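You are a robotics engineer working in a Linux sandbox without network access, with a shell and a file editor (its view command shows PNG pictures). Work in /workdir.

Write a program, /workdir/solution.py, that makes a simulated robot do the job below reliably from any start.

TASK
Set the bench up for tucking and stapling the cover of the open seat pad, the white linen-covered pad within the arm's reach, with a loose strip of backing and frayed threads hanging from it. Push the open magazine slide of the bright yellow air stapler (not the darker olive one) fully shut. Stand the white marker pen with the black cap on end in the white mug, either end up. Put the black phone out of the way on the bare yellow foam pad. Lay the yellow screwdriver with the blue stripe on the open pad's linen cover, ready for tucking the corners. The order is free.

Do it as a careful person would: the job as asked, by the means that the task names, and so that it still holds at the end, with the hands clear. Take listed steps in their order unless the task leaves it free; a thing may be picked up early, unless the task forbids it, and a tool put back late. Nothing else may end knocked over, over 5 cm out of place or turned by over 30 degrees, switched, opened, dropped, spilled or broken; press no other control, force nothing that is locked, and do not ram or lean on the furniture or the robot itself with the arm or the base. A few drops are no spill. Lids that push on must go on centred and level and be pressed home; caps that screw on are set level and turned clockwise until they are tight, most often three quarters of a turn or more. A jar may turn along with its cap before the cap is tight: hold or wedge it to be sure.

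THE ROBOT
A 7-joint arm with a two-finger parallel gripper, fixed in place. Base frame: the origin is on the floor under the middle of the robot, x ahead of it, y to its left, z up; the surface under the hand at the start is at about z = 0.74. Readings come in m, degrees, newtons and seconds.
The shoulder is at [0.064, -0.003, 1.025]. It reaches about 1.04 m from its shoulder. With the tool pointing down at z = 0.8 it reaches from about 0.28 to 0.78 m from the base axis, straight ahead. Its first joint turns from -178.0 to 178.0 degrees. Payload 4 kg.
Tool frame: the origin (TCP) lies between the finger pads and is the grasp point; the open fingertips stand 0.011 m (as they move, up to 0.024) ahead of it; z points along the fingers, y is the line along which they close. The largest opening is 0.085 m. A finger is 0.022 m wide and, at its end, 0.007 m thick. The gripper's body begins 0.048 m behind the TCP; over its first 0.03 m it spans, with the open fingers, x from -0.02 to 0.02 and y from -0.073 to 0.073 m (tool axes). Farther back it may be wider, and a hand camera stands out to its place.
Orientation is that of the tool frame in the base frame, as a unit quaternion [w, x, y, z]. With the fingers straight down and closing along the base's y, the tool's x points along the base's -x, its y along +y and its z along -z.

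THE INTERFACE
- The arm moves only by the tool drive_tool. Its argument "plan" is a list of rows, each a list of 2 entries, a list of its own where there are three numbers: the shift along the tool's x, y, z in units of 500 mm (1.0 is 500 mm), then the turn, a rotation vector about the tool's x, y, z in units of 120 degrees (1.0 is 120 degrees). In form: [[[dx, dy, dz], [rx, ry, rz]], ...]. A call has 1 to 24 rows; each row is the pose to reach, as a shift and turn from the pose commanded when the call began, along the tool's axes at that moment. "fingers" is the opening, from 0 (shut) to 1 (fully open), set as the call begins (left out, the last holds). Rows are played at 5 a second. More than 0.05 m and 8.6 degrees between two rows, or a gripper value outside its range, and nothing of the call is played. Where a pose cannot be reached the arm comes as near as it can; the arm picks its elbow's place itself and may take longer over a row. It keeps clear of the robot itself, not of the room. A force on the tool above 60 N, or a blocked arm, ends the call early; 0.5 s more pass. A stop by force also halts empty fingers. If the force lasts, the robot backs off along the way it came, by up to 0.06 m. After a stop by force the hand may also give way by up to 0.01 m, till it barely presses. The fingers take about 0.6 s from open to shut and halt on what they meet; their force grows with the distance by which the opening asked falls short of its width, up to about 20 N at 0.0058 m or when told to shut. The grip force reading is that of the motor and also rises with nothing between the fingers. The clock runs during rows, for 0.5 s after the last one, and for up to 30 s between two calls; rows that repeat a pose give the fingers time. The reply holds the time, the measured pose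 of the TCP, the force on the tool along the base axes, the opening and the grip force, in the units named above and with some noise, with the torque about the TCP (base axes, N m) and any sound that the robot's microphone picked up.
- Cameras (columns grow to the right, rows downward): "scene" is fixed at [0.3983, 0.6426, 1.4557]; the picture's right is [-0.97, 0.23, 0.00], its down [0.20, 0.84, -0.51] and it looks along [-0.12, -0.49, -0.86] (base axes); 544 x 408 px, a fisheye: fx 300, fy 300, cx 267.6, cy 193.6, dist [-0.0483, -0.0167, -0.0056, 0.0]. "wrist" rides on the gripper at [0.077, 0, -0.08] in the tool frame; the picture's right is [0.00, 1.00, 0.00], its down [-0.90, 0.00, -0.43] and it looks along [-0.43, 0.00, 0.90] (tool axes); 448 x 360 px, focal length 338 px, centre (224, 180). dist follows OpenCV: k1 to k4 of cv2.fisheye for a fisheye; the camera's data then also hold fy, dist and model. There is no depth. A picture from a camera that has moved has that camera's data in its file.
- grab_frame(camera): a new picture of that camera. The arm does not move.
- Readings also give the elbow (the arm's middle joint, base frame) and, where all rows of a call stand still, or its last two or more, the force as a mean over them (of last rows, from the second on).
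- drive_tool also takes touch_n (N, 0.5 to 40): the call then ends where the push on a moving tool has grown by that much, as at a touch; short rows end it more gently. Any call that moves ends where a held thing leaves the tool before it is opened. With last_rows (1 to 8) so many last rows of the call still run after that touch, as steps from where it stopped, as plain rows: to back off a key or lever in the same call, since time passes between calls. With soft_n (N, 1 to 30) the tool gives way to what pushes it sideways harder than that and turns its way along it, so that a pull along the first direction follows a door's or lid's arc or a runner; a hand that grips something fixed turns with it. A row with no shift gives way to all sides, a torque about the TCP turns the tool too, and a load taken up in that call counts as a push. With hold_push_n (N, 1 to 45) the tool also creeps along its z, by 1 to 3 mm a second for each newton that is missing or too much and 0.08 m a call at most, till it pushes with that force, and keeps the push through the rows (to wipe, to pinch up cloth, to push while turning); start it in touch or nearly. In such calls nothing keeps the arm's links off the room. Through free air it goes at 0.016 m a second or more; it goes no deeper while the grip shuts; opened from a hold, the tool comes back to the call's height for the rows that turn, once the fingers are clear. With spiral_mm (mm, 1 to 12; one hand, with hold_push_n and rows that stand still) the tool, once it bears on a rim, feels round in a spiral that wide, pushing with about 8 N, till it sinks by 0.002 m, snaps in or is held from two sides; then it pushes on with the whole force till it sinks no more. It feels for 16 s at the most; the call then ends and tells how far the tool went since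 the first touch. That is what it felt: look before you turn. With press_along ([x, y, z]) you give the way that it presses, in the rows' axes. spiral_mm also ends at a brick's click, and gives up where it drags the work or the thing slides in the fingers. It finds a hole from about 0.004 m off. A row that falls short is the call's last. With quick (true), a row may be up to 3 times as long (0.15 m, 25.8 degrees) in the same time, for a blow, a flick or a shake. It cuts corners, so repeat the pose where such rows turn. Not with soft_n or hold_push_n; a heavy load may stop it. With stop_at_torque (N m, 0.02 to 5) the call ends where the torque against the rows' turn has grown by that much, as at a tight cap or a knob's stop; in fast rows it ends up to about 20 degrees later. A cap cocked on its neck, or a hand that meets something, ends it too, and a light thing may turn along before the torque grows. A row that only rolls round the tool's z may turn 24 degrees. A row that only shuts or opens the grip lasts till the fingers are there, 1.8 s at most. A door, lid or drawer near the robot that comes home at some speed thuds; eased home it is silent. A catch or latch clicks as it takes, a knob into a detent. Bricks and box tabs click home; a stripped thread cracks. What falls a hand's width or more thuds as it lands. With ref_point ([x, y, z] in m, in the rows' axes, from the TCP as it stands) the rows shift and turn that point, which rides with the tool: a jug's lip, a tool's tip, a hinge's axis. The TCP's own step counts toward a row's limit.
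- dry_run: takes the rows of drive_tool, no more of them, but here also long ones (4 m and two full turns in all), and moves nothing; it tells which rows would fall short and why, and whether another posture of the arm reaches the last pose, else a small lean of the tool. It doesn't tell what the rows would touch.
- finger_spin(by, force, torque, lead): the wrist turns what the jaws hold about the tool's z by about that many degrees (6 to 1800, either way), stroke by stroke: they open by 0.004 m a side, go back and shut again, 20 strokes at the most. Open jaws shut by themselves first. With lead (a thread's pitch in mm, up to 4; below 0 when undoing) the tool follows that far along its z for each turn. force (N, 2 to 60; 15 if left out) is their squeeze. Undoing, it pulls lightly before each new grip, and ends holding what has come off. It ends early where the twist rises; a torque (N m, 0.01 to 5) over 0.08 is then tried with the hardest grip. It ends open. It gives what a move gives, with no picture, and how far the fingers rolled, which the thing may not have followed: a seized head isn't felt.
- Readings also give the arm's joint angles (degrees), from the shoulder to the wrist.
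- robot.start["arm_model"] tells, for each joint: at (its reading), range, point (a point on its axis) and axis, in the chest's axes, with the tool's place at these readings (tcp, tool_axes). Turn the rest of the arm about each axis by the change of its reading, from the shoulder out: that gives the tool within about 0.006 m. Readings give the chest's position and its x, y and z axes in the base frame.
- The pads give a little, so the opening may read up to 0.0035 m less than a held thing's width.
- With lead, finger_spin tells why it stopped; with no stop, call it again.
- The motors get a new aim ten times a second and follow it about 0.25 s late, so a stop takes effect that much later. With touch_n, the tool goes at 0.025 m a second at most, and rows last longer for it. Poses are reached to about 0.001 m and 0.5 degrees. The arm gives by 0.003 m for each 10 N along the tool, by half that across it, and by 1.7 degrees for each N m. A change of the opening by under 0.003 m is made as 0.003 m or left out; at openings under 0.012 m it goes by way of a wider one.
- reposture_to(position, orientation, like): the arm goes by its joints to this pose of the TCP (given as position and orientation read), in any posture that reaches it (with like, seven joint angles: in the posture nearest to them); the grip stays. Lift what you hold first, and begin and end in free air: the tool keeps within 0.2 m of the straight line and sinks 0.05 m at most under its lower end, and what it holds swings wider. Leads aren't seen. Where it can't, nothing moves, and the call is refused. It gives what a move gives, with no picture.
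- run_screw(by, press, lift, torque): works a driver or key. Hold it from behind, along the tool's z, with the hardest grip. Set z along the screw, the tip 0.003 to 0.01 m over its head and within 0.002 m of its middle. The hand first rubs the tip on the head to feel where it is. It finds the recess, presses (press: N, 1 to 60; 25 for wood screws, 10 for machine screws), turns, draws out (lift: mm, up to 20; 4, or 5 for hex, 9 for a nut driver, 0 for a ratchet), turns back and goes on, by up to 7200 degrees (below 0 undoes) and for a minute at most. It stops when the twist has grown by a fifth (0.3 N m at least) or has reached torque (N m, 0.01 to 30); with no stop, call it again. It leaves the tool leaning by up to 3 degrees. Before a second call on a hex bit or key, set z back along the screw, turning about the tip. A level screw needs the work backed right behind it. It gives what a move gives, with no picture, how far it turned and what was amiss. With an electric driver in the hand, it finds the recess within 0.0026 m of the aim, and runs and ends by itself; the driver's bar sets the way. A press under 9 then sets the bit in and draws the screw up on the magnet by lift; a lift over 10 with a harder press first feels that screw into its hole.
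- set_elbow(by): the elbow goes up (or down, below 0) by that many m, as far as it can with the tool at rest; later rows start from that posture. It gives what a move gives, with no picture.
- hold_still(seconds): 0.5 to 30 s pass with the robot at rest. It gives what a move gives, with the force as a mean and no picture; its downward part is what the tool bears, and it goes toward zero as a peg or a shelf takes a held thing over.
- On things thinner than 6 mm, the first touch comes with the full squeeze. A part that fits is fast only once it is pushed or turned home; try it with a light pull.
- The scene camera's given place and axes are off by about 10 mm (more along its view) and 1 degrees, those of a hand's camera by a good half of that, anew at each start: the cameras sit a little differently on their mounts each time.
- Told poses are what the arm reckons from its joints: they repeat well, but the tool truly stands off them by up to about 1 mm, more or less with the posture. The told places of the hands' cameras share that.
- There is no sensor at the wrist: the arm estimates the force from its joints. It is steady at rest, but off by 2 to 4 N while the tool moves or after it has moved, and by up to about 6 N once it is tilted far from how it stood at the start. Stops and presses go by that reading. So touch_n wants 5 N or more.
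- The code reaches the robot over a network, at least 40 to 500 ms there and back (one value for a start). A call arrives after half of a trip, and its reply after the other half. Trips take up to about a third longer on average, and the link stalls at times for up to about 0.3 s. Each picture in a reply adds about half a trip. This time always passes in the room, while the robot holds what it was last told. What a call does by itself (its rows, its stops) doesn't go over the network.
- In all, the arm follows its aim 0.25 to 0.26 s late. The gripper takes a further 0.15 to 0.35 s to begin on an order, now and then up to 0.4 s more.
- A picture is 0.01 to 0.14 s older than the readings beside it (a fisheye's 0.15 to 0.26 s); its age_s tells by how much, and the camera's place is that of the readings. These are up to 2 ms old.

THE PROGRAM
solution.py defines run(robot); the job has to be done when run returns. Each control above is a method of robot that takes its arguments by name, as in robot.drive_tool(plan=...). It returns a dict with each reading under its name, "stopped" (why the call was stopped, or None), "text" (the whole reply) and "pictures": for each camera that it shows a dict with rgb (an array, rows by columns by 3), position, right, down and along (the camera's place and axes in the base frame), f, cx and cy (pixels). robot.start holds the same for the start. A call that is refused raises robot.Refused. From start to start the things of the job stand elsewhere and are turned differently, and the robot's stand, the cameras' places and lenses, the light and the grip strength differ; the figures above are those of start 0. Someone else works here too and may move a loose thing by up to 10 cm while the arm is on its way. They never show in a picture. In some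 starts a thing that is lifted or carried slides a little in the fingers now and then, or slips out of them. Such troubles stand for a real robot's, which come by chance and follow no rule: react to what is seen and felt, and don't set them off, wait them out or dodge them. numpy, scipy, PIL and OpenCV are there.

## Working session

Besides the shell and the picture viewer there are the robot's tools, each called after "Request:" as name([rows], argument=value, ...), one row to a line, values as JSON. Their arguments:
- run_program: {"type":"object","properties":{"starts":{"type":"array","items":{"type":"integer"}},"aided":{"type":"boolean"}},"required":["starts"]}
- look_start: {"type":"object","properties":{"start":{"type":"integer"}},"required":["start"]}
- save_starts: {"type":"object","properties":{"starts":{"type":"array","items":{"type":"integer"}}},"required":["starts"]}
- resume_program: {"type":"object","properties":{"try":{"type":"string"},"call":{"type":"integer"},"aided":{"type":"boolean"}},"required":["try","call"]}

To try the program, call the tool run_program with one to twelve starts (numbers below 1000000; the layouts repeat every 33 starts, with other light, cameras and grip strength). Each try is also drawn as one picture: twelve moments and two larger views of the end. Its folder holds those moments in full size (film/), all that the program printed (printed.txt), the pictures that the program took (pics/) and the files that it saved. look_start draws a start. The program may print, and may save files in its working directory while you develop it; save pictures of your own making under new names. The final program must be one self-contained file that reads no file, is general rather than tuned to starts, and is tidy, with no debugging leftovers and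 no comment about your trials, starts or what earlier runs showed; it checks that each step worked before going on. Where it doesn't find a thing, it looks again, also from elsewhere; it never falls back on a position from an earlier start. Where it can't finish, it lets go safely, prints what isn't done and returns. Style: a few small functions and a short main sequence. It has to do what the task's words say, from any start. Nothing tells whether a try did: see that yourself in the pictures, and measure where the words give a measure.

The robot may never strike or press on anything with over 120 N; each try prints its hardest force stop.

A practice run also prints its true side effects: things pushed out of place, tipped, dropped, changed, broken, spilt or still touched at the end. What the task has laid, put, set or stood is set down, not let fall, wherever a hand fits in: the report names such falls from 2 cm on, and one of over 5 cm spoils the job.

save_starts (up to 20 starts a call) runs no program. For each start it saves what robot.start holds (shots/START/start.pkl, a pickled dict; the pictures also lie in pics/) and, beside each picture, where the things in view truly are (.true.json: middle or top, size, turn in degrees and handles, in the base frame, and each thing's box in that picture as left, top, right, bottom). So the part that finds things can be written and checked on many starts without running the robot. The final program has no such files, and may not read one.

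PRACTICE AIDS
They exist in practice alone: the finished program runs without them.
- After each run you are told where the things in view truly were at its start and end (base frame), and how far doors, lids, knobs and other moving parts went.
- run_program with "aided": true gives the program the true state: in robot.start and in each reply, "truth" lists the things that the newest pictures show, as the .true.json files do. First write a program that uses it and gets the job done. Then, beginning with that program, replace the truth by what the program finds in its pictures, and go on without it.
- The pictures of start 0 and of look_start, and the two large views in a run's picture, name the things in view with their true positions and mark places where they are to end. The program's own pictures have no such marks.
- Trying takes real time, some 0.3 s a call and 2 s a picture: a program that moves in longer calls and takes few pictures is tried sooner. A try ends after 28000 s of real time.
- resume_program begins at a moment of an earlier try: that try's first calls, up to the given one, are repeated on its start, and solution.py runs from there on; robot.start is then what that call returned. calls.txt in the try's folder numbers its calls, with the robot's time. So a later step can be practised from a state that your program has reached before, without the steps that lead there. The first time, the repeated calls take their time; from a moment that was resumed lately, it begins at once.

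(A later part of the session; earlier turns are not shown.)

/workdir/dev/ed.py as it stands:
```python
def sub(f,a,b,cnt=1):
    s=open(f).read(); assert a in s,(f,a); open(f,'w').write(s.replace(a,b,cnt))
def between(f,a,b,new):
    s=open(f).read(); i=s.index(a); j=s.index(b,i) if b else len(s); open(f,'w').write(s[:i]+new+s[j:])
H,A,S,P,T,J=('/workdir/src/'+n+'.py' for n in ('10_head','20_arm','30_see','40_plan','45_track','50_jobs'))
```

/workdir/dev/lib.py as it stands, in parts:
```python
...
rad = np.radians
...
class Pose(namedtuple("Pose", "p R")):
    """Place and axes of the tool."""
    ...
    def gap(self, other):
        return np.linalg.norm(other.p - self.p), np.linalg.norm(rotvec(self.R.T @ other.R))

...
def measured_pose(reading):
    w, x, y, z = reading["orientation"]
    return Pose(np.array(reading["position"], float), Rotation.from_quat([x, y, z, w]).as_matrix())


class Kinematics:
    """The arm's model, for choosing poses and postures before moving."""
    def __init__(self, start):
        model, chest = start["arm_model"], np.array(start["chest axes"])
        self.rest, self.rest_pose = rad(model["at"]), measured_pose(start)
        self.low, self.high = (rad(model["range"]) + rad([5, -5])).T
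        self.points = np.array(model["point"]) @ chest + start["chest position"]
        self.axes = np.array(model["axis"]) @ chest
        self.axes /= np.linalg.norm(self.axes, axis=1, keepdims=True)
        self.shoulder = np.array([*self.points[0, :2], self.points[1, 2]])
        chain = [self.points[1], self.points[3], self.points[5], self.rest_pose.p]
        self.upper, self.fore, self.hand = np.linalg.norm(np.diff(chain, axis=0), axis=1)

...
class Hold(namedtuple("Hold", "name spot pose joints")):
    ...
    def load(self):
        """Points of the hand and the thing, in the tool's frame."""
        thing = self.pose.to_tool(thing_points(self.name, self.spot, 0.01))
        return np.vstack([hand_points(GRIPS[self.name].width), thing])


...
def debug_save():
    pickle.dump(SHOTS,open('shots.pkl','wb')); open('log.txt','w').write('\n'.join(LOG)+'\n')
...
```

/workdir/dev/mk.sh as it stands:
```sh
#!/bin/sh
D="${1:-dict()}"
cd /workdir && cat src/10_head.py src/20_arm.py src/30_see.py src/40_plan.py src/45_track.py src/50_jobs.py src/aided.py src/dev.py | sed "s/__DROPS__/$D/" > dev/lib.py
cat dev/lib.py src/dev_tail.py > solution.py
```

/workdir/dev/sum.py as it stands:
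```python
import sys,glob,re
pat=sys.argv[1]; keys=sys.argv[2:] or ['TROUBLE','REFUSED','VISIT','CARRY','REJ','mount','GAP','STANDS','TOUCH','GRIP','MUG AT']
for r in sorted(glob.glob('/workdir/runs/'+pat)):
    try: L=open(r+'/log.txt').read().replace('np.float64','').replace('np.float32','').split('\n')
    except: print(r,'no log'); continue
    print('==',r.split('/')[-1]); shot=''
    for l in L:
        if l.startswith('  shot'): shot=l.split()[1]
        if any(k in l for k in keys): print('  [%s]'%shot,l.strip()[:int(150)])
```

```bash
cd /workdir; sh dev/mk.sh; sed -n 165,180p runs/019_start35/calls.txt; sed -n 188,200p runs/019_start28/calls.txt
```

```text
165 383.3 s drive_tool
166 385.8 s drive_tool
167 387.9 s drive_tool
168 389.0 s drive_tool
169 390.3 s drive_tool
170 395.1 s drive_tool
171 397.9 s drive_tool
172 399.9 s drive_tool
173 401.6 s drive_tool
174 402.9 s drive_tool
175 404.3 s drive_tool
176 409.2 s reposture_to
177 410.4 s hold_still
178 410.7 s grab_frame
179 415.4 s reposture_to
180 416.7 s hold_still
188 389.8 s grab_frame
189 391.4 s drive_tool
190 394.8 s drive_tool
191 395.9 s hold_still
192 396.0 s grab_frame
193 398.4 s drive_tool
194 399.6 s drive_tool
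195 400.8 s drive_tool
196 402.3 s drive_tool
197 406.3 s reposture_to
198 407.4 s hold_still
199 407.5 s grab_frame
200 411.4 s reposture_to
```

Request:
resume_program(try="019_start35", call=175, aided=true)

```text
start 35: the program crashed; ended at 398 s after 0 calls; force stops 0; side effects: screwdriver b was dropped, not set down; phone was dropped, not set down; mobile phone was let fall 10 cm into its place; blue-striped screwdriver was let fall 7 cm into its place; picture: runs/021_start35/film.png
truly, at the start (base frame, m): yellow air stapler magazine slide middle [0.438, -0.118, 0.762], slid to 0.08 (shut 0.0, open 0.11); mobile phone middle [0.428, -0.29, 0.745], turned -89.0 degrees; foam of the bare seat pad top [0.98, -0.2, 0.796], turned -94.0 degrees; marker pen middle [0.496, -0.393, 0.749], turned -169.0 degrees; mug middle [0.635, -0.569, 0.787], turned -56.0 degrees; blue-striped screwdriver middle [0.557, 0.111, 0.755], turned 174.0 degrees; linen cover middle [0.517, 0.449, 0.778], its own corners [[0.19, 0.564, 0.743], [0.378, 0.173, 0.751], [0.798, 0.317, 0.742], [0.667, 0.719, 0.742]], 83% lying open
truly, at the end (base frame, m): yellow air stapler magazine slide middle [0.518, -0.118, 0.762], slid to -0.0 (shut 0.0, open 0.11); mobile phone middle [0.703, -0.205, 0.746], turned 0.0 degrees; foam of the bare seat pad top [0.98, -0.2, 0.796], turned -94.0 degrees; marker pen middle [0.496, -0.393, 0.749], turned -169.0 degrees; mug middle [0.635, -0.569, 0.787], turned -56.0 degrees; blue-striped screwdriver middle [0.572, 0.207, 0.755], turned -169.0 degrees; linen cover middle [0.517, 0.449, 0.778], its own corners [[0.188, 0.565, 0.747], [0.378, 0.173, 0.751], [0.798, 0.317, 0.742], [0.667, 0.719, 0.742]], 83% lying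 open; loose thread middle [0.665, -0.072, 0.741]; yellow air stapler trigger middle [0.573, -0.08, 0.762], turned to -0.0 degrees (shut 0.0, open 14.0); yellow air stapler middle [0.545, -0.059, 0.762], turned -90.0 degrees; seat foam middle [0.98, -0.2, 0.772]; bare seat pad middle [0.98, -0.2, 0.747], turned -94.0 degrees; yellow air stapler hose coupler middle [0.419, -0.04, 0.762], turned -90.0 degrees
truly, parts that move: yellow air stapler magazine slide slides from 0 (shut) to 110 (open) mm: 80 at the start, -0 to 80 on the way, -0 at the end; yellow air stapler trigger turns from 0 (shut) to 14 (open) degrees: -0 at the start, -0 to -0 on the way, -0 at the end
Traceback (most recent call last):
  File "solution.py", line 1447, in run
    try: _run(robot)
         ~~~~^^^^^^^
  File "solution.py", line 1373, in run
    bench.calibrate(bench.survey())
                    ~~~~~~~~~~~~^^
  File "solution.py", line 1062, in survey
    views = [] if self.surveys else [self.view_of(self.robot.start)]
                                     ~~~~~~~~~~~~^^^^^^^^^^^^^^^^^^
  File "solution.py", line 1007, in view_of
    picture = reply["pictures"]["wrist"]
              ~~~~~~~~~~~~~~~~~^^^^^^^^^
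KeyError: 'wrist'
```

```bash
cd /workdir; cat > src/dev_tail.py <<'EOF'

_run=run
def run(robot):
    if 'wrist' not in robot.start.get('pictures',{}):
        print('resumed',robot.start['arm_model']['at'],robot.start['joint angles'],robot.start['arm_model']['tcp'],robot.start['position'])
        robot.start['pictures']=robot.grab_frame(camera='wrist')['pictures']
    try: _run(robot)
    finally: debug_save()
EOF
sh dev/mk.sh; python3 -c "
import pickle
s=pickle.load(open('shots/0/start.pkl','rb')); print(s['arm_model']); print(s['position'],s['orientation'],s['chest position'])"
```

```text
{'at': [49.73, 2.96, -0.74, 83.92, 0.05, 93.18, 129.53], 'range': [[-175.0, 175.0], [-126.0, 126.0], [-175.0, 175.0], [2.0, 145.0], [-175.0, 175.0], [-117.0, 117.0], [-175.0, 175.0]], 'point': [[0.06, 0.0, -0.1284], [0.0641, -0.0035, 0.0], [0.076, 0.0007, 0.2101], [0.0781, 0.013, 0.4202], [0.2057, 0.1776, 0.4316], [0.2729, 0.2593, 0.4373], [0.2726, 0.2593, 0.2699]], 'axis': [[0.0, 0.0, 1.0], [-0.763, 0.6464, 0.0], [-0.0334, -0.0394, -0.9987], [-0.7713, 0.6365, 0.0007], [-0.6356, -0.7701, -0.0545], [-0.7712, 0.6366, -0.0003], [0.0005, 0.001, 1.0]], 'slides': [False, False, False, False, False, False, False], 'tcp': [0.2726, 0.2591, 0.1278], 'tool_axes': [[-1.0, 0.0001, 0.0005], [0.0001, 1.0, -0.001], [-0.0005, -0.001, -1.0]]}
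[0.2725, 0.2592, 1.1526] [0.0, 0.0, 1.0, -0.001] [-0.0002, -0.0, 1.0248]
```

Request:
resume_program(try="019_start35", call=176, aided=true)

```text
start 35: the program ran to its end; ended at 2638 s after 1012 calls; force stops 0; side effects: none; picture: runs/022_start35/film.png
truly, at the start (base frame, m): yellow air stapler magazine slide middle [0.438, -0.118, 0.762], slid to 0.08 (shut 0.0, open 0.11); mobile phone middle [0.428, -0.29, 0.745], turned -89.0 degrees; foam of the bare seat pad top [0.98, -0.2, 0.796], turned -94.0 degrees; marker pen middle [0.496, -0.393, 0.749], turned -169.0 degrees; mug middle [0.635, -0.569, 0.787], turned -56.0 degrees; blue-striped screwdriver middle [0.557, 0.111, 0.755], turned 174.0 degrees; linen cover middle [0.517, 0.449, 0.778], its own corners [[0.19, 0.564, 0.743], [0.378, 0.173, 0.751], [0.798, 0.317, 0.742], [0.667, 0.719, 0.742]], 83% lying open
truly, at the end (base frame, m): yellow air stapler magazine slide middle [0.527, -0.117, 0.762], slid to -0.0 (shut 0.0, open 0.11); mobile phone middle [0.655, -0.237, 0.746], turned -2.0 degrees; foam of the bare seat pad top [0.98, -0.2, 0.796], turned -94.0 degrees; marker pen middle [0.623, -0.552, 0.814], turned -80.0 degrees; mug middle [0.635, -0.569, 0.787], turned -56.0 degrees; blue-striped screwdriver middle [0.481, 0.437, 0.813], turned 90.0 degrees; linen cover middle [0.517, 0.449, 0.778], its own corners [[0.189, 0.565, 0.746], [0.378, 0.173, 0.75], [0.798, 0.317, 0.742], [0.667, 0.719, 0.742]], 83% lying open
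truly, parts that move: yellow air stapler magazine slide slides from 0 (shut) to 110 (open) mm: 80 at the start, -0 to 80 on the way, -0 at the end; yellow air stapler trigger turns from 0 (shut) to 14 (open) degrees: -0 at the start, -0 to -0 on the way, -0 at the end; olive air stapler magazine slide slides from 0 (shut) to 110 (open) mm: 0 at the start, 0 to 0 on the way, 0 at the end
resumed [-48.4, 2.78, 1.21, 85.68, -0.03, 91.49, -130.36] [-11.8, 27.9, 0.0, 41.9, 0.0, 69.8, -0.1] [0.2784, -0.2542, 0.1192] [0.738, -0.1412, 1.2686]
TROUBLE screwdriver no way to a pose (it found no way there; nothing moved)
DRAG screwdriver [ 0.571  0.212 -2.977  0.74   0.     0.   ] [ 0.586  0.186 -2.977  0.74   0.     0.   ]
TROUBLE screwdriver there was no room to grip the screwdriver
DRAG phone [ 0.704 -0.203  1.573  0.74   0.     0.   ] [ 0.661 -0.228  1.573  0.74   0.     0.   ]
TROUBLE phone there was no room to grip the phone
TROUBLE phone no way to a pose (it found no way there; nothing moved)
TROUBLE phone no way to a pose (it found no way there; nothing moved)
TROUBLE phone no way to a pose (it found no way there; nothing moved)
TROUBLE marker no way to a pose (it found no way there; nothing moved)
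TROUBLE marker the marker has moved
TROUBLE phone no way to a pose (it found no way there; nothing moved)
TROUBLE phone no way to a pose (it found no way there; nothing moved)
TROUBLE phone no way to a pose (it found no way there; nothing moved)
TROUBLE phone no way to a pose (it found no way there; nothing moved)
DRAG phone [ 0.675 -0.229  1.469  0.74   0.     0.   ] [ 0.645 -0.229  1.469  0.74   0.     0.   ]
TROUBLE phone there was no room to grip the phone
TROUBLE phone no way to a pose (it found no way there; nothing moved)
TROUBLE phone no way to a pose (it found no way there; nothing moved)
TROUBLE phone no way to a pose (it found no way there; nothing moved)
Done: shut the stapler's magazine.
Done: lay the screwdriver on the linen pad.
Not done: put the phone on the foam pad (no way to a pose (it found no way there; nothing moved)).
Done: stand the marker in the mug.
```

```bash
cd /workdir; python3 - <<'EOF'
import sys; sys.path.insert(0,'dev')
from ed import *
sub(A,'''        self.rest, self.rest_pose = rad(model["at"]), measured_pose(start)
''','''        self.rest = rad(model["at"])
        self.rest_pose = Pose(model["tcp"] @ chest + start["chest position"], (model["tool_axes"] @ chest).T)
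''')
EOF
sh dev/mk.sh; python3 - <<'EOF'
import sys; sys.path.insert(0,'/workdir/dev')
import pickle, numpy as np
from lib import *
for k in (0,1,5,9,20):
    s=pickle.load(open('/workdir/shots/%d/start.pkl'%k,'rb')); K=Kinematics(s); print(K.rest_pose.gap(measured_pose(s)), np.array(s['arm_model']['tool_axes']).round(3).tolist(), s['orientation'])
EOF
python3 dev/sum.py '022_start35' DRAG 'TRUE MOVE' TROUBLE | head -30; grep -n -A28 "^DRAG screwdriver" runs/022_start35/log.txt | cut -c1-220
```

```text
(np.float64(0.0002038405533744507), np.float64(0.0011574105780234405)) [[-1.0, 0.0, 0.0], [0.0, 1.0, -0.001], [-0.0, -0.001, -1.0]] [0.0, 0.0, 1.0, -0.001]
(np.float64(0.000223606797749959), np.float64(0.0006999998856668151)) [[-1.0, -0.001, 0.0], [-0.001, 1.0, 0.0], [-0.0, 0.0, -1.0]] [0.0, 0.0, 1.0, 0.0]
(np.float64(0.0003212409469541452), np.float64(0.0011831815353078555)) [[-1.0, 0.001, -0.001], [0.001, 1.0, 0.0], [0.001, 0.0, -1.0]] [0.001, 0.001, 1.0, 0.0]
(np.float64(0.0002480006983861036), np.float64(0.0011747506066263136)) [[-1.0, 0.0, 0.0], [0.0, 1.0, -0.001], [-0.0, -0.001, -1.0]] [0.0, 0.0, 1.0, -0.001]
(np.float64(0.0002104025018862881), np.float64(0.0011180334513486482)) [[-1.0, -0.001, -0.0], [-0.001, 1.0, -0.0], [0.0, -0.0, -1.0]] [0.0, -0.001, 1.0, 0.0]
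== 022_start35
  [14] TRUE MOVE stapler [ 0.545 -0.058 -0.     0.74   0.     0.   ] [ 0.552 -0.056  0.03   0.74   0.     0.   ]
  [18] TROUBLE screwdriver no way to a pose (it found no way there; nothing moved)
  [23] DRAG screwdriver [ 0.571  0.212 -2.977  0.74   0.     0.   ] [ 0.586  0.186 -2.977  0.74   0.     0.   ]
  [23] TROUBLE screwdriver there was no room to grip the screwdriver
  [24] TRUE MOVE screwdriver [ 0.57   0.208 -2.95   0.74   0.     0.   ] [ 0.584  0.186 -2.95   0.74   0.     0.   ]
  [31] TRUE MOVE screwdriver [ 0.584  0.186 -2.95   0.74   0.     0.   ] [0.481 0.437 1.571 0.796 0.    0.   ]
  [33] DRAG phone [ 0.704 -0.203  1.573  0.74   0.     0.   ] [ 0.661 -0.228  1.573  0.74   0.     0.   ]
  [33] TROUBLE phone there was no room to grip the phone
  [34] TRUE MOVE phone [ 0.703 -0.205  1.571  0.74   0.     0.   ] [ 0.667 -0.227  1.484  0.74   0.     0.   ]
  [37] TROUBLE phone no way to a pose (it found no way there; nothing moved)
  [44] TROUBLE phone no way to a pose (it found no way there; nothing moved)
  [51] TROUBLE phone no way to a pose (it found no way there; nothing moved)
  [55] TROUBLE marker no way to a pose (it found no way there; nothing moved)
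  [65] TRUE MOVE marker [ 0.496 -0.393 -2.967  0.74   0.     0.   ] [ 0.526 -0.34   3.072  0.736  0.     0.   ]
  [65] TROUBLE marker the marker has moved
  [76] TRUE MOVE marker [ 0.526 -0.34   3.072  0.736  0.     0.   ] [ 0.625 -0.553 -2.007  0.798  0.     0.   ]
  [88] TROUBLE phone no way to a pose (it found no way there; nothing moved)
  [95] TROUBLE phone no way to a pose (it found no way there; nothing moved)
  [102] TROUBLE phone no way to a pose (it found no way there; nothing moved)
  [109] TROUBLE phone no way to a pose (it found no way there; nothing moved)
  [119] DRAG phone [ 0.675 -0.229  1.469  0.74   0.     0.   ] [ 0.645 -0.229  1.469  0.74   0.     0.   ]
  [119] TROUBLE phone there was no room to grip the phone
  [120] TRUE MOVE phone [ 0.673 -0.231  1.466  0.74   0.     0.   ] [ 0.653 -0.236  1.553  0.74   0.     0.   ]
  [126] TROUBLE phone no way to a pose (it found no way there; nothing moved)
  [133] TROUBLE phone no way to a pose (it found no way there; nothing moved)
  [140] TROUBLE phone no way to a pose (it found no way there; nothing moved)
150:DRAG screwdriver [ 0.571  0.212 -2.977  0.74   0.     0.   ] [ 0.586  0.186 -2.977  0.74   0.     0.   ]
151-   t=699.1 [0.5403, 0.0007, 0.9844] F [0.8, -0.7, 0.0] w 0.0853 [-72, 61, -89, 104, 30, 45, 56]   
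152-   t=709.0 [0.6562, 0.2406, 0.9848] F [0.9, -1.2, -0.4] w 0.0853 [-3, 51, -56, 59, -141, -75, 57]   
153-   t=710.8 [0.64, 0.223, 0.8543] F [-0.3, 0.0, 1.1] w 0.0853 [2, 61, -50, 60, -136, -76, 55]   
154-   t=713.3 [0.64, 0.223, 0.8546] F [0.0, 0.0, 0.8] w 0.0151 [2, 61, -50, 60, -136, -76, 55]   
155-   t=714.6 [0.6399, 0.2226, 0.8064] F [0.3, -0.3, 1.1] w 0.0151 [2, 64, -49, 62, -134, -71, 53]   
156-   t=716.5 [0.6402, 0.2231, 0.793] F [0.5, -0.5, 2.3] w 0.0151 [2, 65, -49, 63, -134, -70, 53] NOT ARRIVED 0.0082 0.3 stopped in row 6: the force on the tool changed by as much as was aske 
157-   t=717.6 [0.6394, 0.224, 0.799] F [1.7, -0.8, 0.0] w 0.0151 [2, 65, -49, 63, -134, -70, 52]   
158-   t=719.2 [0.64, 0.224, 0.793] F [1.3, -1.2, 1.4] w 0.0151 [2, 65, -49, 63, -134, -70, 52] NOT ARRIVED 0.0083 0.2 stopped in row 4: the force on the tool changed by as much as was aske 
159-   t=721.0 [0.6402, 0.2241, 0.7929] F [-0.6, -2.1, 12.1] w 0.0157 [2, 65, -49, 63, -133, -70, 52]   
160-   t=723.3 [0.6546, 0.2022, 0.7929] F [-2.4, 4.0, 12.4] w 0.0151 [0, 66, -49, 61, -133, -71, 55]   
161-   t=724.5 [0.6549, 0.1974, 0.8447] F [0.0, -1.3, -0.2] w 0.0151 [-1, 62, -51, 59, -135, -76, 57] NOT ARRIVED 0.0083 0.2  
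162-TROUBLE screwdriver there was no room to grip the screwdriver
163-   t=726.2 [0.6475, 0.1981, 0.9918] F [0.6, -1.3, 0.4] w 0.0151 [-5, 42, -53, 76, -130, -65, 46]   
164-   t=729.0 [0.6476, 0.1989, 0.9925] F [0.5, -1.2, 0.8] w 0.0853 [-5, 42, -53, 76, -130, -65, 46]   
165-   t=738.8 [0.3823, 0.31, 1.2877] F [0.5, -2.0, 1.0] w 0.0853 [94, -8, 42, 78, 10, 73, -8]   
166-  shot 24 look_at/locate
167-  TRUE MOVE screwdriver [ 0.57   0.208 -2.95   0.74   0.     0.   ] [ 0.584  0.186 -2.95   0.74   0.     0.   ]
168-    sight linen q 0.90 seen 1.00 ok [0.526 0.451 0.352 0.74  0.    0.   ] err 9.0 -0.9 1.2
169-   t=747.5 [0.5194, 0.1623, 0.9943] F [1.5, -0.8, 0.5] w 0.0853 [-22, 19, -53, 108, 30, 38, -27]   
170-  shot 25 look_at/locate
171-    sight screwdriver q 0.71 seen 1.00 ok [ 0.586  0.188 -2.961  0.74   0.     0.   ] err -2.5 -1.9 -0.7
172-   t=758.1 [0.4982, 0.3405, 0.9835] F [2.1, -2.2, -0.1] w 0.0853 [92, 71, 98, 73, -38, 81, -74]   
173-   t=759.6 [0.4985, 0.3148, 0.8899] F [3.0, -3.8, 1.1] w 0.0853 [92, 85, 94, 73, -35, 80, -76]   
174-  shot 26 look_at/look_round
175-   t=762.7 [0.4957, 0.3757, 0.9817] F [3.6, -1.8, 1.2] w 0.0853 [88, 74, 95, 59, -34, 91, -80]   
176-   t=772.6 [0.509, 0.0274, 1.0004] F [1.8, -2.7, 1.1] w 0.0853 [-80, 28, -80, 135, 28, -6, 50]   
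177-   t=774.5 [0.4832, 0.0671, 0.8842] F [1.3, -1.5, 1.4] w 0.0853 [-69, 58, -65, 135, 28, -7, 49]   
178-  shot 27 look_at/look_round
```

Request:
resume_program(try="019_start35", call=176, aided=true)

```text
start 35: the program ran to its end; ended at 1001 s after 262 calls; force stops 0; side effects: none; picture: runs/023_start35/film.png
truly, at the start (base frame, m): yellow air stapler magazine slide middle [0.438, -0.118, 0.762], slid to 0.08 (shut 0.0, open 0.11); mobile phone middle [0.428, -0.29, 0.745], turned -89.0 degrees; foam of the bare seat pad top [0.98, -0.2, 0.796], turned -94.0 degrees; marker pen middle [0.496, -0.393, 0.749], turned -169.0 degrees; mug middle [0.635, -0.569, 0.787], turned -56.0 degrees; blue-striped screwdriver middle [0.557, 0.111, 0.755], turned 174.0 degrees; linen cover middle [0.517, 0.449, 0.778], its own corners [[0.19, 0.564, 0.743], [0.378, 0.173, 0.751], [0.798, 0.317, 0.742], [0.667, 0.719, 0.742]], 83% lying open
truly, at the end (base frame, m): yellow air stapler magazine slide middle [0.523, -0.118, 0.762], slid to -0.0 (shut 0.0, open 0.11); mobile phone middle [0.925, -0.106, 0.801], turned 80.0 degrees; foam of the bare seat pad top [0.98, -0.2, 0.796], turned -94.0 degrees; marker pen middle [0.624, -0.552, 0.814], turned -76.0 degrees; mug middle [0.635, -0.569, 0.787], turned -56.0 degrees; blue-striped screwdriver middle [0.547, 0.358, 0.812], turned -150.0 degrees; linen cover middle [0.517, 0.449, 0.778], its own corners [[0.188, 0.565, 0.747], [0.378, 0.173, 0.751], [0.798, 0.317, 0.742], [0.667, 0.719, 0.742]], 83% lying open
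truly, parts that move: yellow air stapler magazine slide slides from 0 (shut) to 110 (open) mm: 80 at the start, -0 to 80 on the way, -0 at the end; yellow air stapler trigger turns from 0 (shut) to 14 (open) degrees: -0 at the start, -0 to -0 on the way, -0 at the end; olive air stapler magazine slide slides from 0 (shut) to 110 (open) mm: 0 at the start, 0 to 0 on the way, 0 at the end
resumed [-48.4, 2.78, 1.21, 85.68, -0.03, 91.49, -130.36] [-11.8, 27.9, 0.0, 41.9, 0.0, 69.8, -0.1] [0.2784, -0.2542, 0.1192] [0.738, -0.1412, 1.2686]
DRAG screwdriver [0.573 0.208 3.318 0.74  0.    0.   ] [0.558 0.182 3.318 0.74  0.    0.   ]
TROUBLE screwdriver there was no room to grip the screwdriver
DRAG phone [ 0.704 -0.204  1.572  0.74   0.     0.   ] [ 0.661 -0.229  1.572  0.74   0.     0.   ]
TROUBLE phone there was no room to grip the phone
DRAG phone [ 0.67  -0.229  1.446  0.74   0.     0.   ] [ 0.64  -0.229  1.446  0.74   0.     0.   ]
TROUBLE phone there was no room to grip the phone
Done: shut the stapler's magazine.
Done: lay the screwdriver on the linen pad.
Done: put the phone on the foam pad.
Done: stand the marker in the mug.
```

Request:
resume_program(try="019_start28", call=197, aided=true)

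```text
start 28: the program ran to its end; ended at 951 s after 255 calls; force stops 0; side effects: none; picture: runs/024_start28/film.png
truly, at the start (base frame, m): yellow air stapler magazine slide middle [0.488, 0.132, 0.762], slid to 0.08 (shut 0.0, open 0.11); mobile phone middle [0.55, -0.01, 0.745], turned -90.0 degrees; foam of the bare seat pad top [1.03, 0.05, 0.796], turned -94.0 degrees; marker pen middle [0.487, -0.315, 0.749], turned 107.0 degrees; mug middle [0.536, -0.14, 0.787], turned -140.0 degrees; blue-striped screwdriver middle [0.642, 0.322, 0.755], turned -174.0 degrees; linen cover middle [0.567, 0.699, 0.778], its own corners [[0.24, 0.814, 0.743], [0.428, 0.423, 0.751], [0.848, 0.567, 0.742], [0.717, 0.97, 0.742]], 83% lying open; yellow air stapler hose coupler middle [0.469, 0.21, 0.762], turned -90.0 degrees
truly, at the end (base frame, m): yellow air stapler magazine slide middle [0.574, 0.132, 0.762], slid to -0.0 (shut 0.0, open 0.11); mobile phone middle [0.916, -0.03, 0.8], turned -90.0 degrees; foam of the bare seat pad top [1.03, 0.05, 0.796], turned -94.0 degrees; marker pen middle [0.548, -0.129, 0.814], turned 34.0 degrees; mug middle [0.535, -0.142, 0.787], turned -139.0 degrees; blue-striped screwdriver middle [0.605, 0.575, 0.81], turned -161.0 degrees; linen cover middle [0.567, 0.699, 0.778], its own corners [[0.238, 0.815, 0.747], [0.428, 0.423, 0.75], [0.848, 0.567, 0.742], [0.717, 0.97, 0.742]], 83% lying open
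truly, parts that move: yellow air stapler magazine slide slides from 0 (shut) to 110 (open) mm: 80 at the start, -0 to 80 on the way, -0 at the end; yellow air stapler trigger turns from 0 (shut) to 14 (open) degrees: -0 at the start, -0 to -0 on the way, -0 at the end
resumed [29.16, 10.47, 49.53, 88.73, -7.98, 84.5, -159.35] [2.2, 19.9, -1.0, 62.6, 0.4, 52.2, 0.1] [0.4296, -0.0712, 0.0723] [0.7336, 0.0356, 1.2444]
DRAG phone [ 0.582 -0.035  0.01   0.74   0.     0.   ] [ 0.597 -0.009  0.01   0.74   0.     0.   ]
TROUBLE phone there was no room to grip the phone
DRAG phone [ 0.596 -0.018  0.018  0.74   0.     0.   ] [ 0.626 -0.018  0.018  0.74   0.     0.   ]
TROUBLE phone there was no room to grip the phone
Done: shut the stapler's magazine.
Done: lay the screwdriver on the linen pad.
Done: put the phone on the foam pad.
Done: stand the marker in the mug.
```

```bash
cd /workdir; python3 dev/sum.py '02[34]_*' DRAG 'TRUE MOVE' TROUBLE STANDS 'MUG AT' TOUCH plan; python3 - <<'EOF'
import pickle
for r in ('019_start28','024_start28'):
    S=pickle.load(open('/workdir/runs/%s/shots.pkl'%r,'rb')); last=None
    for i,s in enumerate(S):
        for t in s['truth'] or []:
            if t['name']=='mug' and (t['centre'],t['yaw'])!=last: last=(t['centre'],t['yaw']); print(r,i,s['clock'],s['tag'],last)
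EOF
```

```text
== 023_start35
  [15] TRUE MOVE stapler [ 0.545 -0.058 -0.     0.74   0.     0.   ] [ 0.55  -0.057  0.02   0.74   0.     0.   ]
  [17] plan screwdriver None inf
  [17] plan screwdriver [array([ 2.149, -0.052,  1.   ]), array([ 0., 14.]), array([  9.,  45.,   0.,  73., -16.,  64.,   9.]), array([0.599, 0.377, 0.831]),
  [17] DRAG screwdriver [0.573 0.208 3.318 0.74  0.    0.   ] [0.558 0.182 3.318 0.74  0.    0.   ]
  [17] TROUBLE screwdriver there was no room to grip the screwdriver
  [18] TRUE MOVE screwdriver [ 0.572  0.207 -2.95   0.74   0.     0.   ] [ 0.559  0.182 -2.967  0.74   0.     0.   ]
  [19] plan screwdriver [array([ 2.073, -0.052,  1.   ]), array([ 0., 14.]), array([  9.,  45.,  -0.,  72., -16.,  64.,   8.]), array([0.596, 0.382, 0.831]),
  [21] TOUCH screwdriver True 0.0022
  [22] TRUE MOVE screwdriver [ 0.559  0.182 -2.967  0.74   0.     0.   ] [ 0.547  0.358 -2.618  0.797  0.     0.   ]
  [24] plan phone None inf
  [24] plan phone [array([2.374, 0.   , 1.   ]), array([35.,  0.]), array([   1.,   54.,    0.,   70.,   40.,   64., -111.]), array([ 0.917, -0.102,  0.814])
  [24] DRAG phone [ 0.704 -0.204  1.572  0.74   0.     0.   ] [ 0.661 -0.229  1.572  0.74   0.     0.   ]
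  [24] TROUBLE phone there was no room to grip the phone
  [25] TRUE MOVE phone [ 0.703 -0.205  1.571  0.74   0.     0.   ] [ 0.669 -0.23   1.449  0.74   0.     0.   ]
  [26] plan phone None inf
  [26] plan phone [array([0.75, 0.  , 1.  ]), array([30.,  0.]), array([  -2.,   53.,    0.,   68.,   33.,   66., -110.]), array([ 0.913, -0.101,  0.814]), a
  [26] DRAG phone [ 0.67  -0.229  1.446  0.74   0.     0.   ] [ 0.64  -0.229  1.446  0.74   0.     0.   ]
  [26] TROUBLE phone there was no room to grip the phone
  [27] TRUE MOVE phone [ 0.669 -0.23   1.449  0.74   0.     0.   ] [ 0.652 -0.238  1.466  0.74   0.     0.   ]
  [28] plan phone [array([0.889, 0.   , 1.   ]), array([35.,  0.]), array([   0.,   55.,    0.,   66.,   38.,   68., -113.]), array([ 0.924, -0.105,  0.814])
  [30] TOUCH phone True 0.0002
  [31] TRUE MOVE phone [ 0.652 -0.238  1.466  0.74   0.     0.   ] [ 0.925 -0.106  2.967  0.795  0.     0.   ]
  [33] plan marker [array([0.2  , 0.043, 1.   ]), array([30.,  0.]), array([-68.,  38.,   0.,  99., -43.,  46., 109.]), array([ 0.622, -0.534,  0.865]), arra
  [36] TRUE MOVE marker [ 0.496 -0.393 -2.95   0.74   0.     0.   ] [ 0.624 -0.554 -0.977  0.798  0.     0.   ]
  [36] MUG AT [0.98 1.   0.65 1.  ] [ 4020.   252.  4125. 11803.] Match(quality=(0.7790666941433642), seen=(0.5), spot=Spot(x=(0.6254060032071246), y=(-0.550
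  [36] TOUCH marker True -0.0008
  [39] STANDS 0.9961302
  [45] STANDS 0.9952077
== 024_start28
  [15] TRUE MOVE stapler [ 0.595  0.192 -0.     0.74   0.     0.   ] [0.6   0.193 0.02  0.74  0.    0.   ]
  [17] plan screwdriver [array([ 2.095, -0.052,  1.   ]), array([30.,  7.]), array([ 39.,  40.,  -0.,  93.,  17.,  17., -39.]), array([0.651, 0.588, 0.831]),
  [19] TOUCH screwdriver True -0.0016
  [20] TRUE MOVE screwdriver [ 0.589  0.407 -2.845  0.74   0.     0.   ] [ 0.605  0.575 -2.81   0.795  0.     0.   ]
  [22] plan phone None inf
  [22] plan phone None inf
  [22] plan phone None inf
  [22] plan phone [array([1.889, 0.   , 0.   ]), array([35.,  0.]), array([ -3.,  27.,  -0., 134.,   6., -16.,  -3.]), array([ 0.939, -0.035,  0.814]), array
  [22] DRAG phone [ 0.582 -0.035  0.01   0.74   0.     0.   ] [ 0.597 -0.009  0.01   0.74   0.     0.   ]
  [22] TROUBLE phone there was no room to grip the phone
  [23] TRUE MOVE phone [ 0.583 -0.035  0.017  0.74   0.     0.   ] [ 0.597 -0.018  0.017  0.74   0.     0.   ]
  [24] plan phone None inf
  [24] plan phone [array([2.74 , 0.008, 0.   ]), array([30.,  0.]), array([ -4.,  29.,  -0., 120., -75.,   2.,  79.]), array([ 0.924, -0.032,  0.814]), array
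  [24] DRAG phone [ 0.596 -0.018  0.018  0.74   0.     0.   ] [ 0.626 -0.018  0.018  0.74   0.     0.   ]
  [24] TROUBLE phone there was no room to grip the phone
  [25] TRUE MOVE phone [ 0.597 -0.018  0.017  0.74   0.     0.   ] [ 0.629 -0.018  0.017  0.74   0.     0.   ]
  [26] plan phone [array([2.317, 0.008, 0.   ]), array([30.,  0.]), array([ -4.,  29.,  -0., 120., -66.,   2.,  69.]), array([ 0.924, -0.03 ,  0.814]), array
  [28] TOUCH phone True 0.0045
  [29] TRUE MOVE phone [ 0.629 -0.018  0.017  0.74   0.     0.   ] [ 0.916 -0.03   0.     0.793  0.     0.   ]
  [31] plan marker [array([0.2  , 0.043, 1.   ]), array([30.,  0.]), array([ -11.,   27.,    0.,  122., -119.,  -30.,   65.]), array([ 0.531, -0.139,  0.865]
  [34] TRUE MOVE marker [ 0.487 -0.315  1.868  0.74   0.     0.   ] [ 0.55  -0.129  0.698  0.797  0.     0.   ]
  [34] MUG AT [1.   0.   0.45 1.  ] [7318.    0. 3391. 9846.] Match(quality=(0.4894536608251188), seen=(0.5), spot=Spot(x=(0.5481298251411987), y=(-0.1286936
  [34] TOUCH marker True 0.0004
  [37] STANDS 0.99659866
  [43] STANDS 0.9971288
019_start28 0 0.0 run/run ([0.536, -0.14, 0.787], -140.0)
024_start28 0 406.1 run/run ([0.536, -0.14, 0.787], -140.0)
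024_start28 23 659.1 look_at/locate ([0.535, -0.142, 0.787], -139.0)
```

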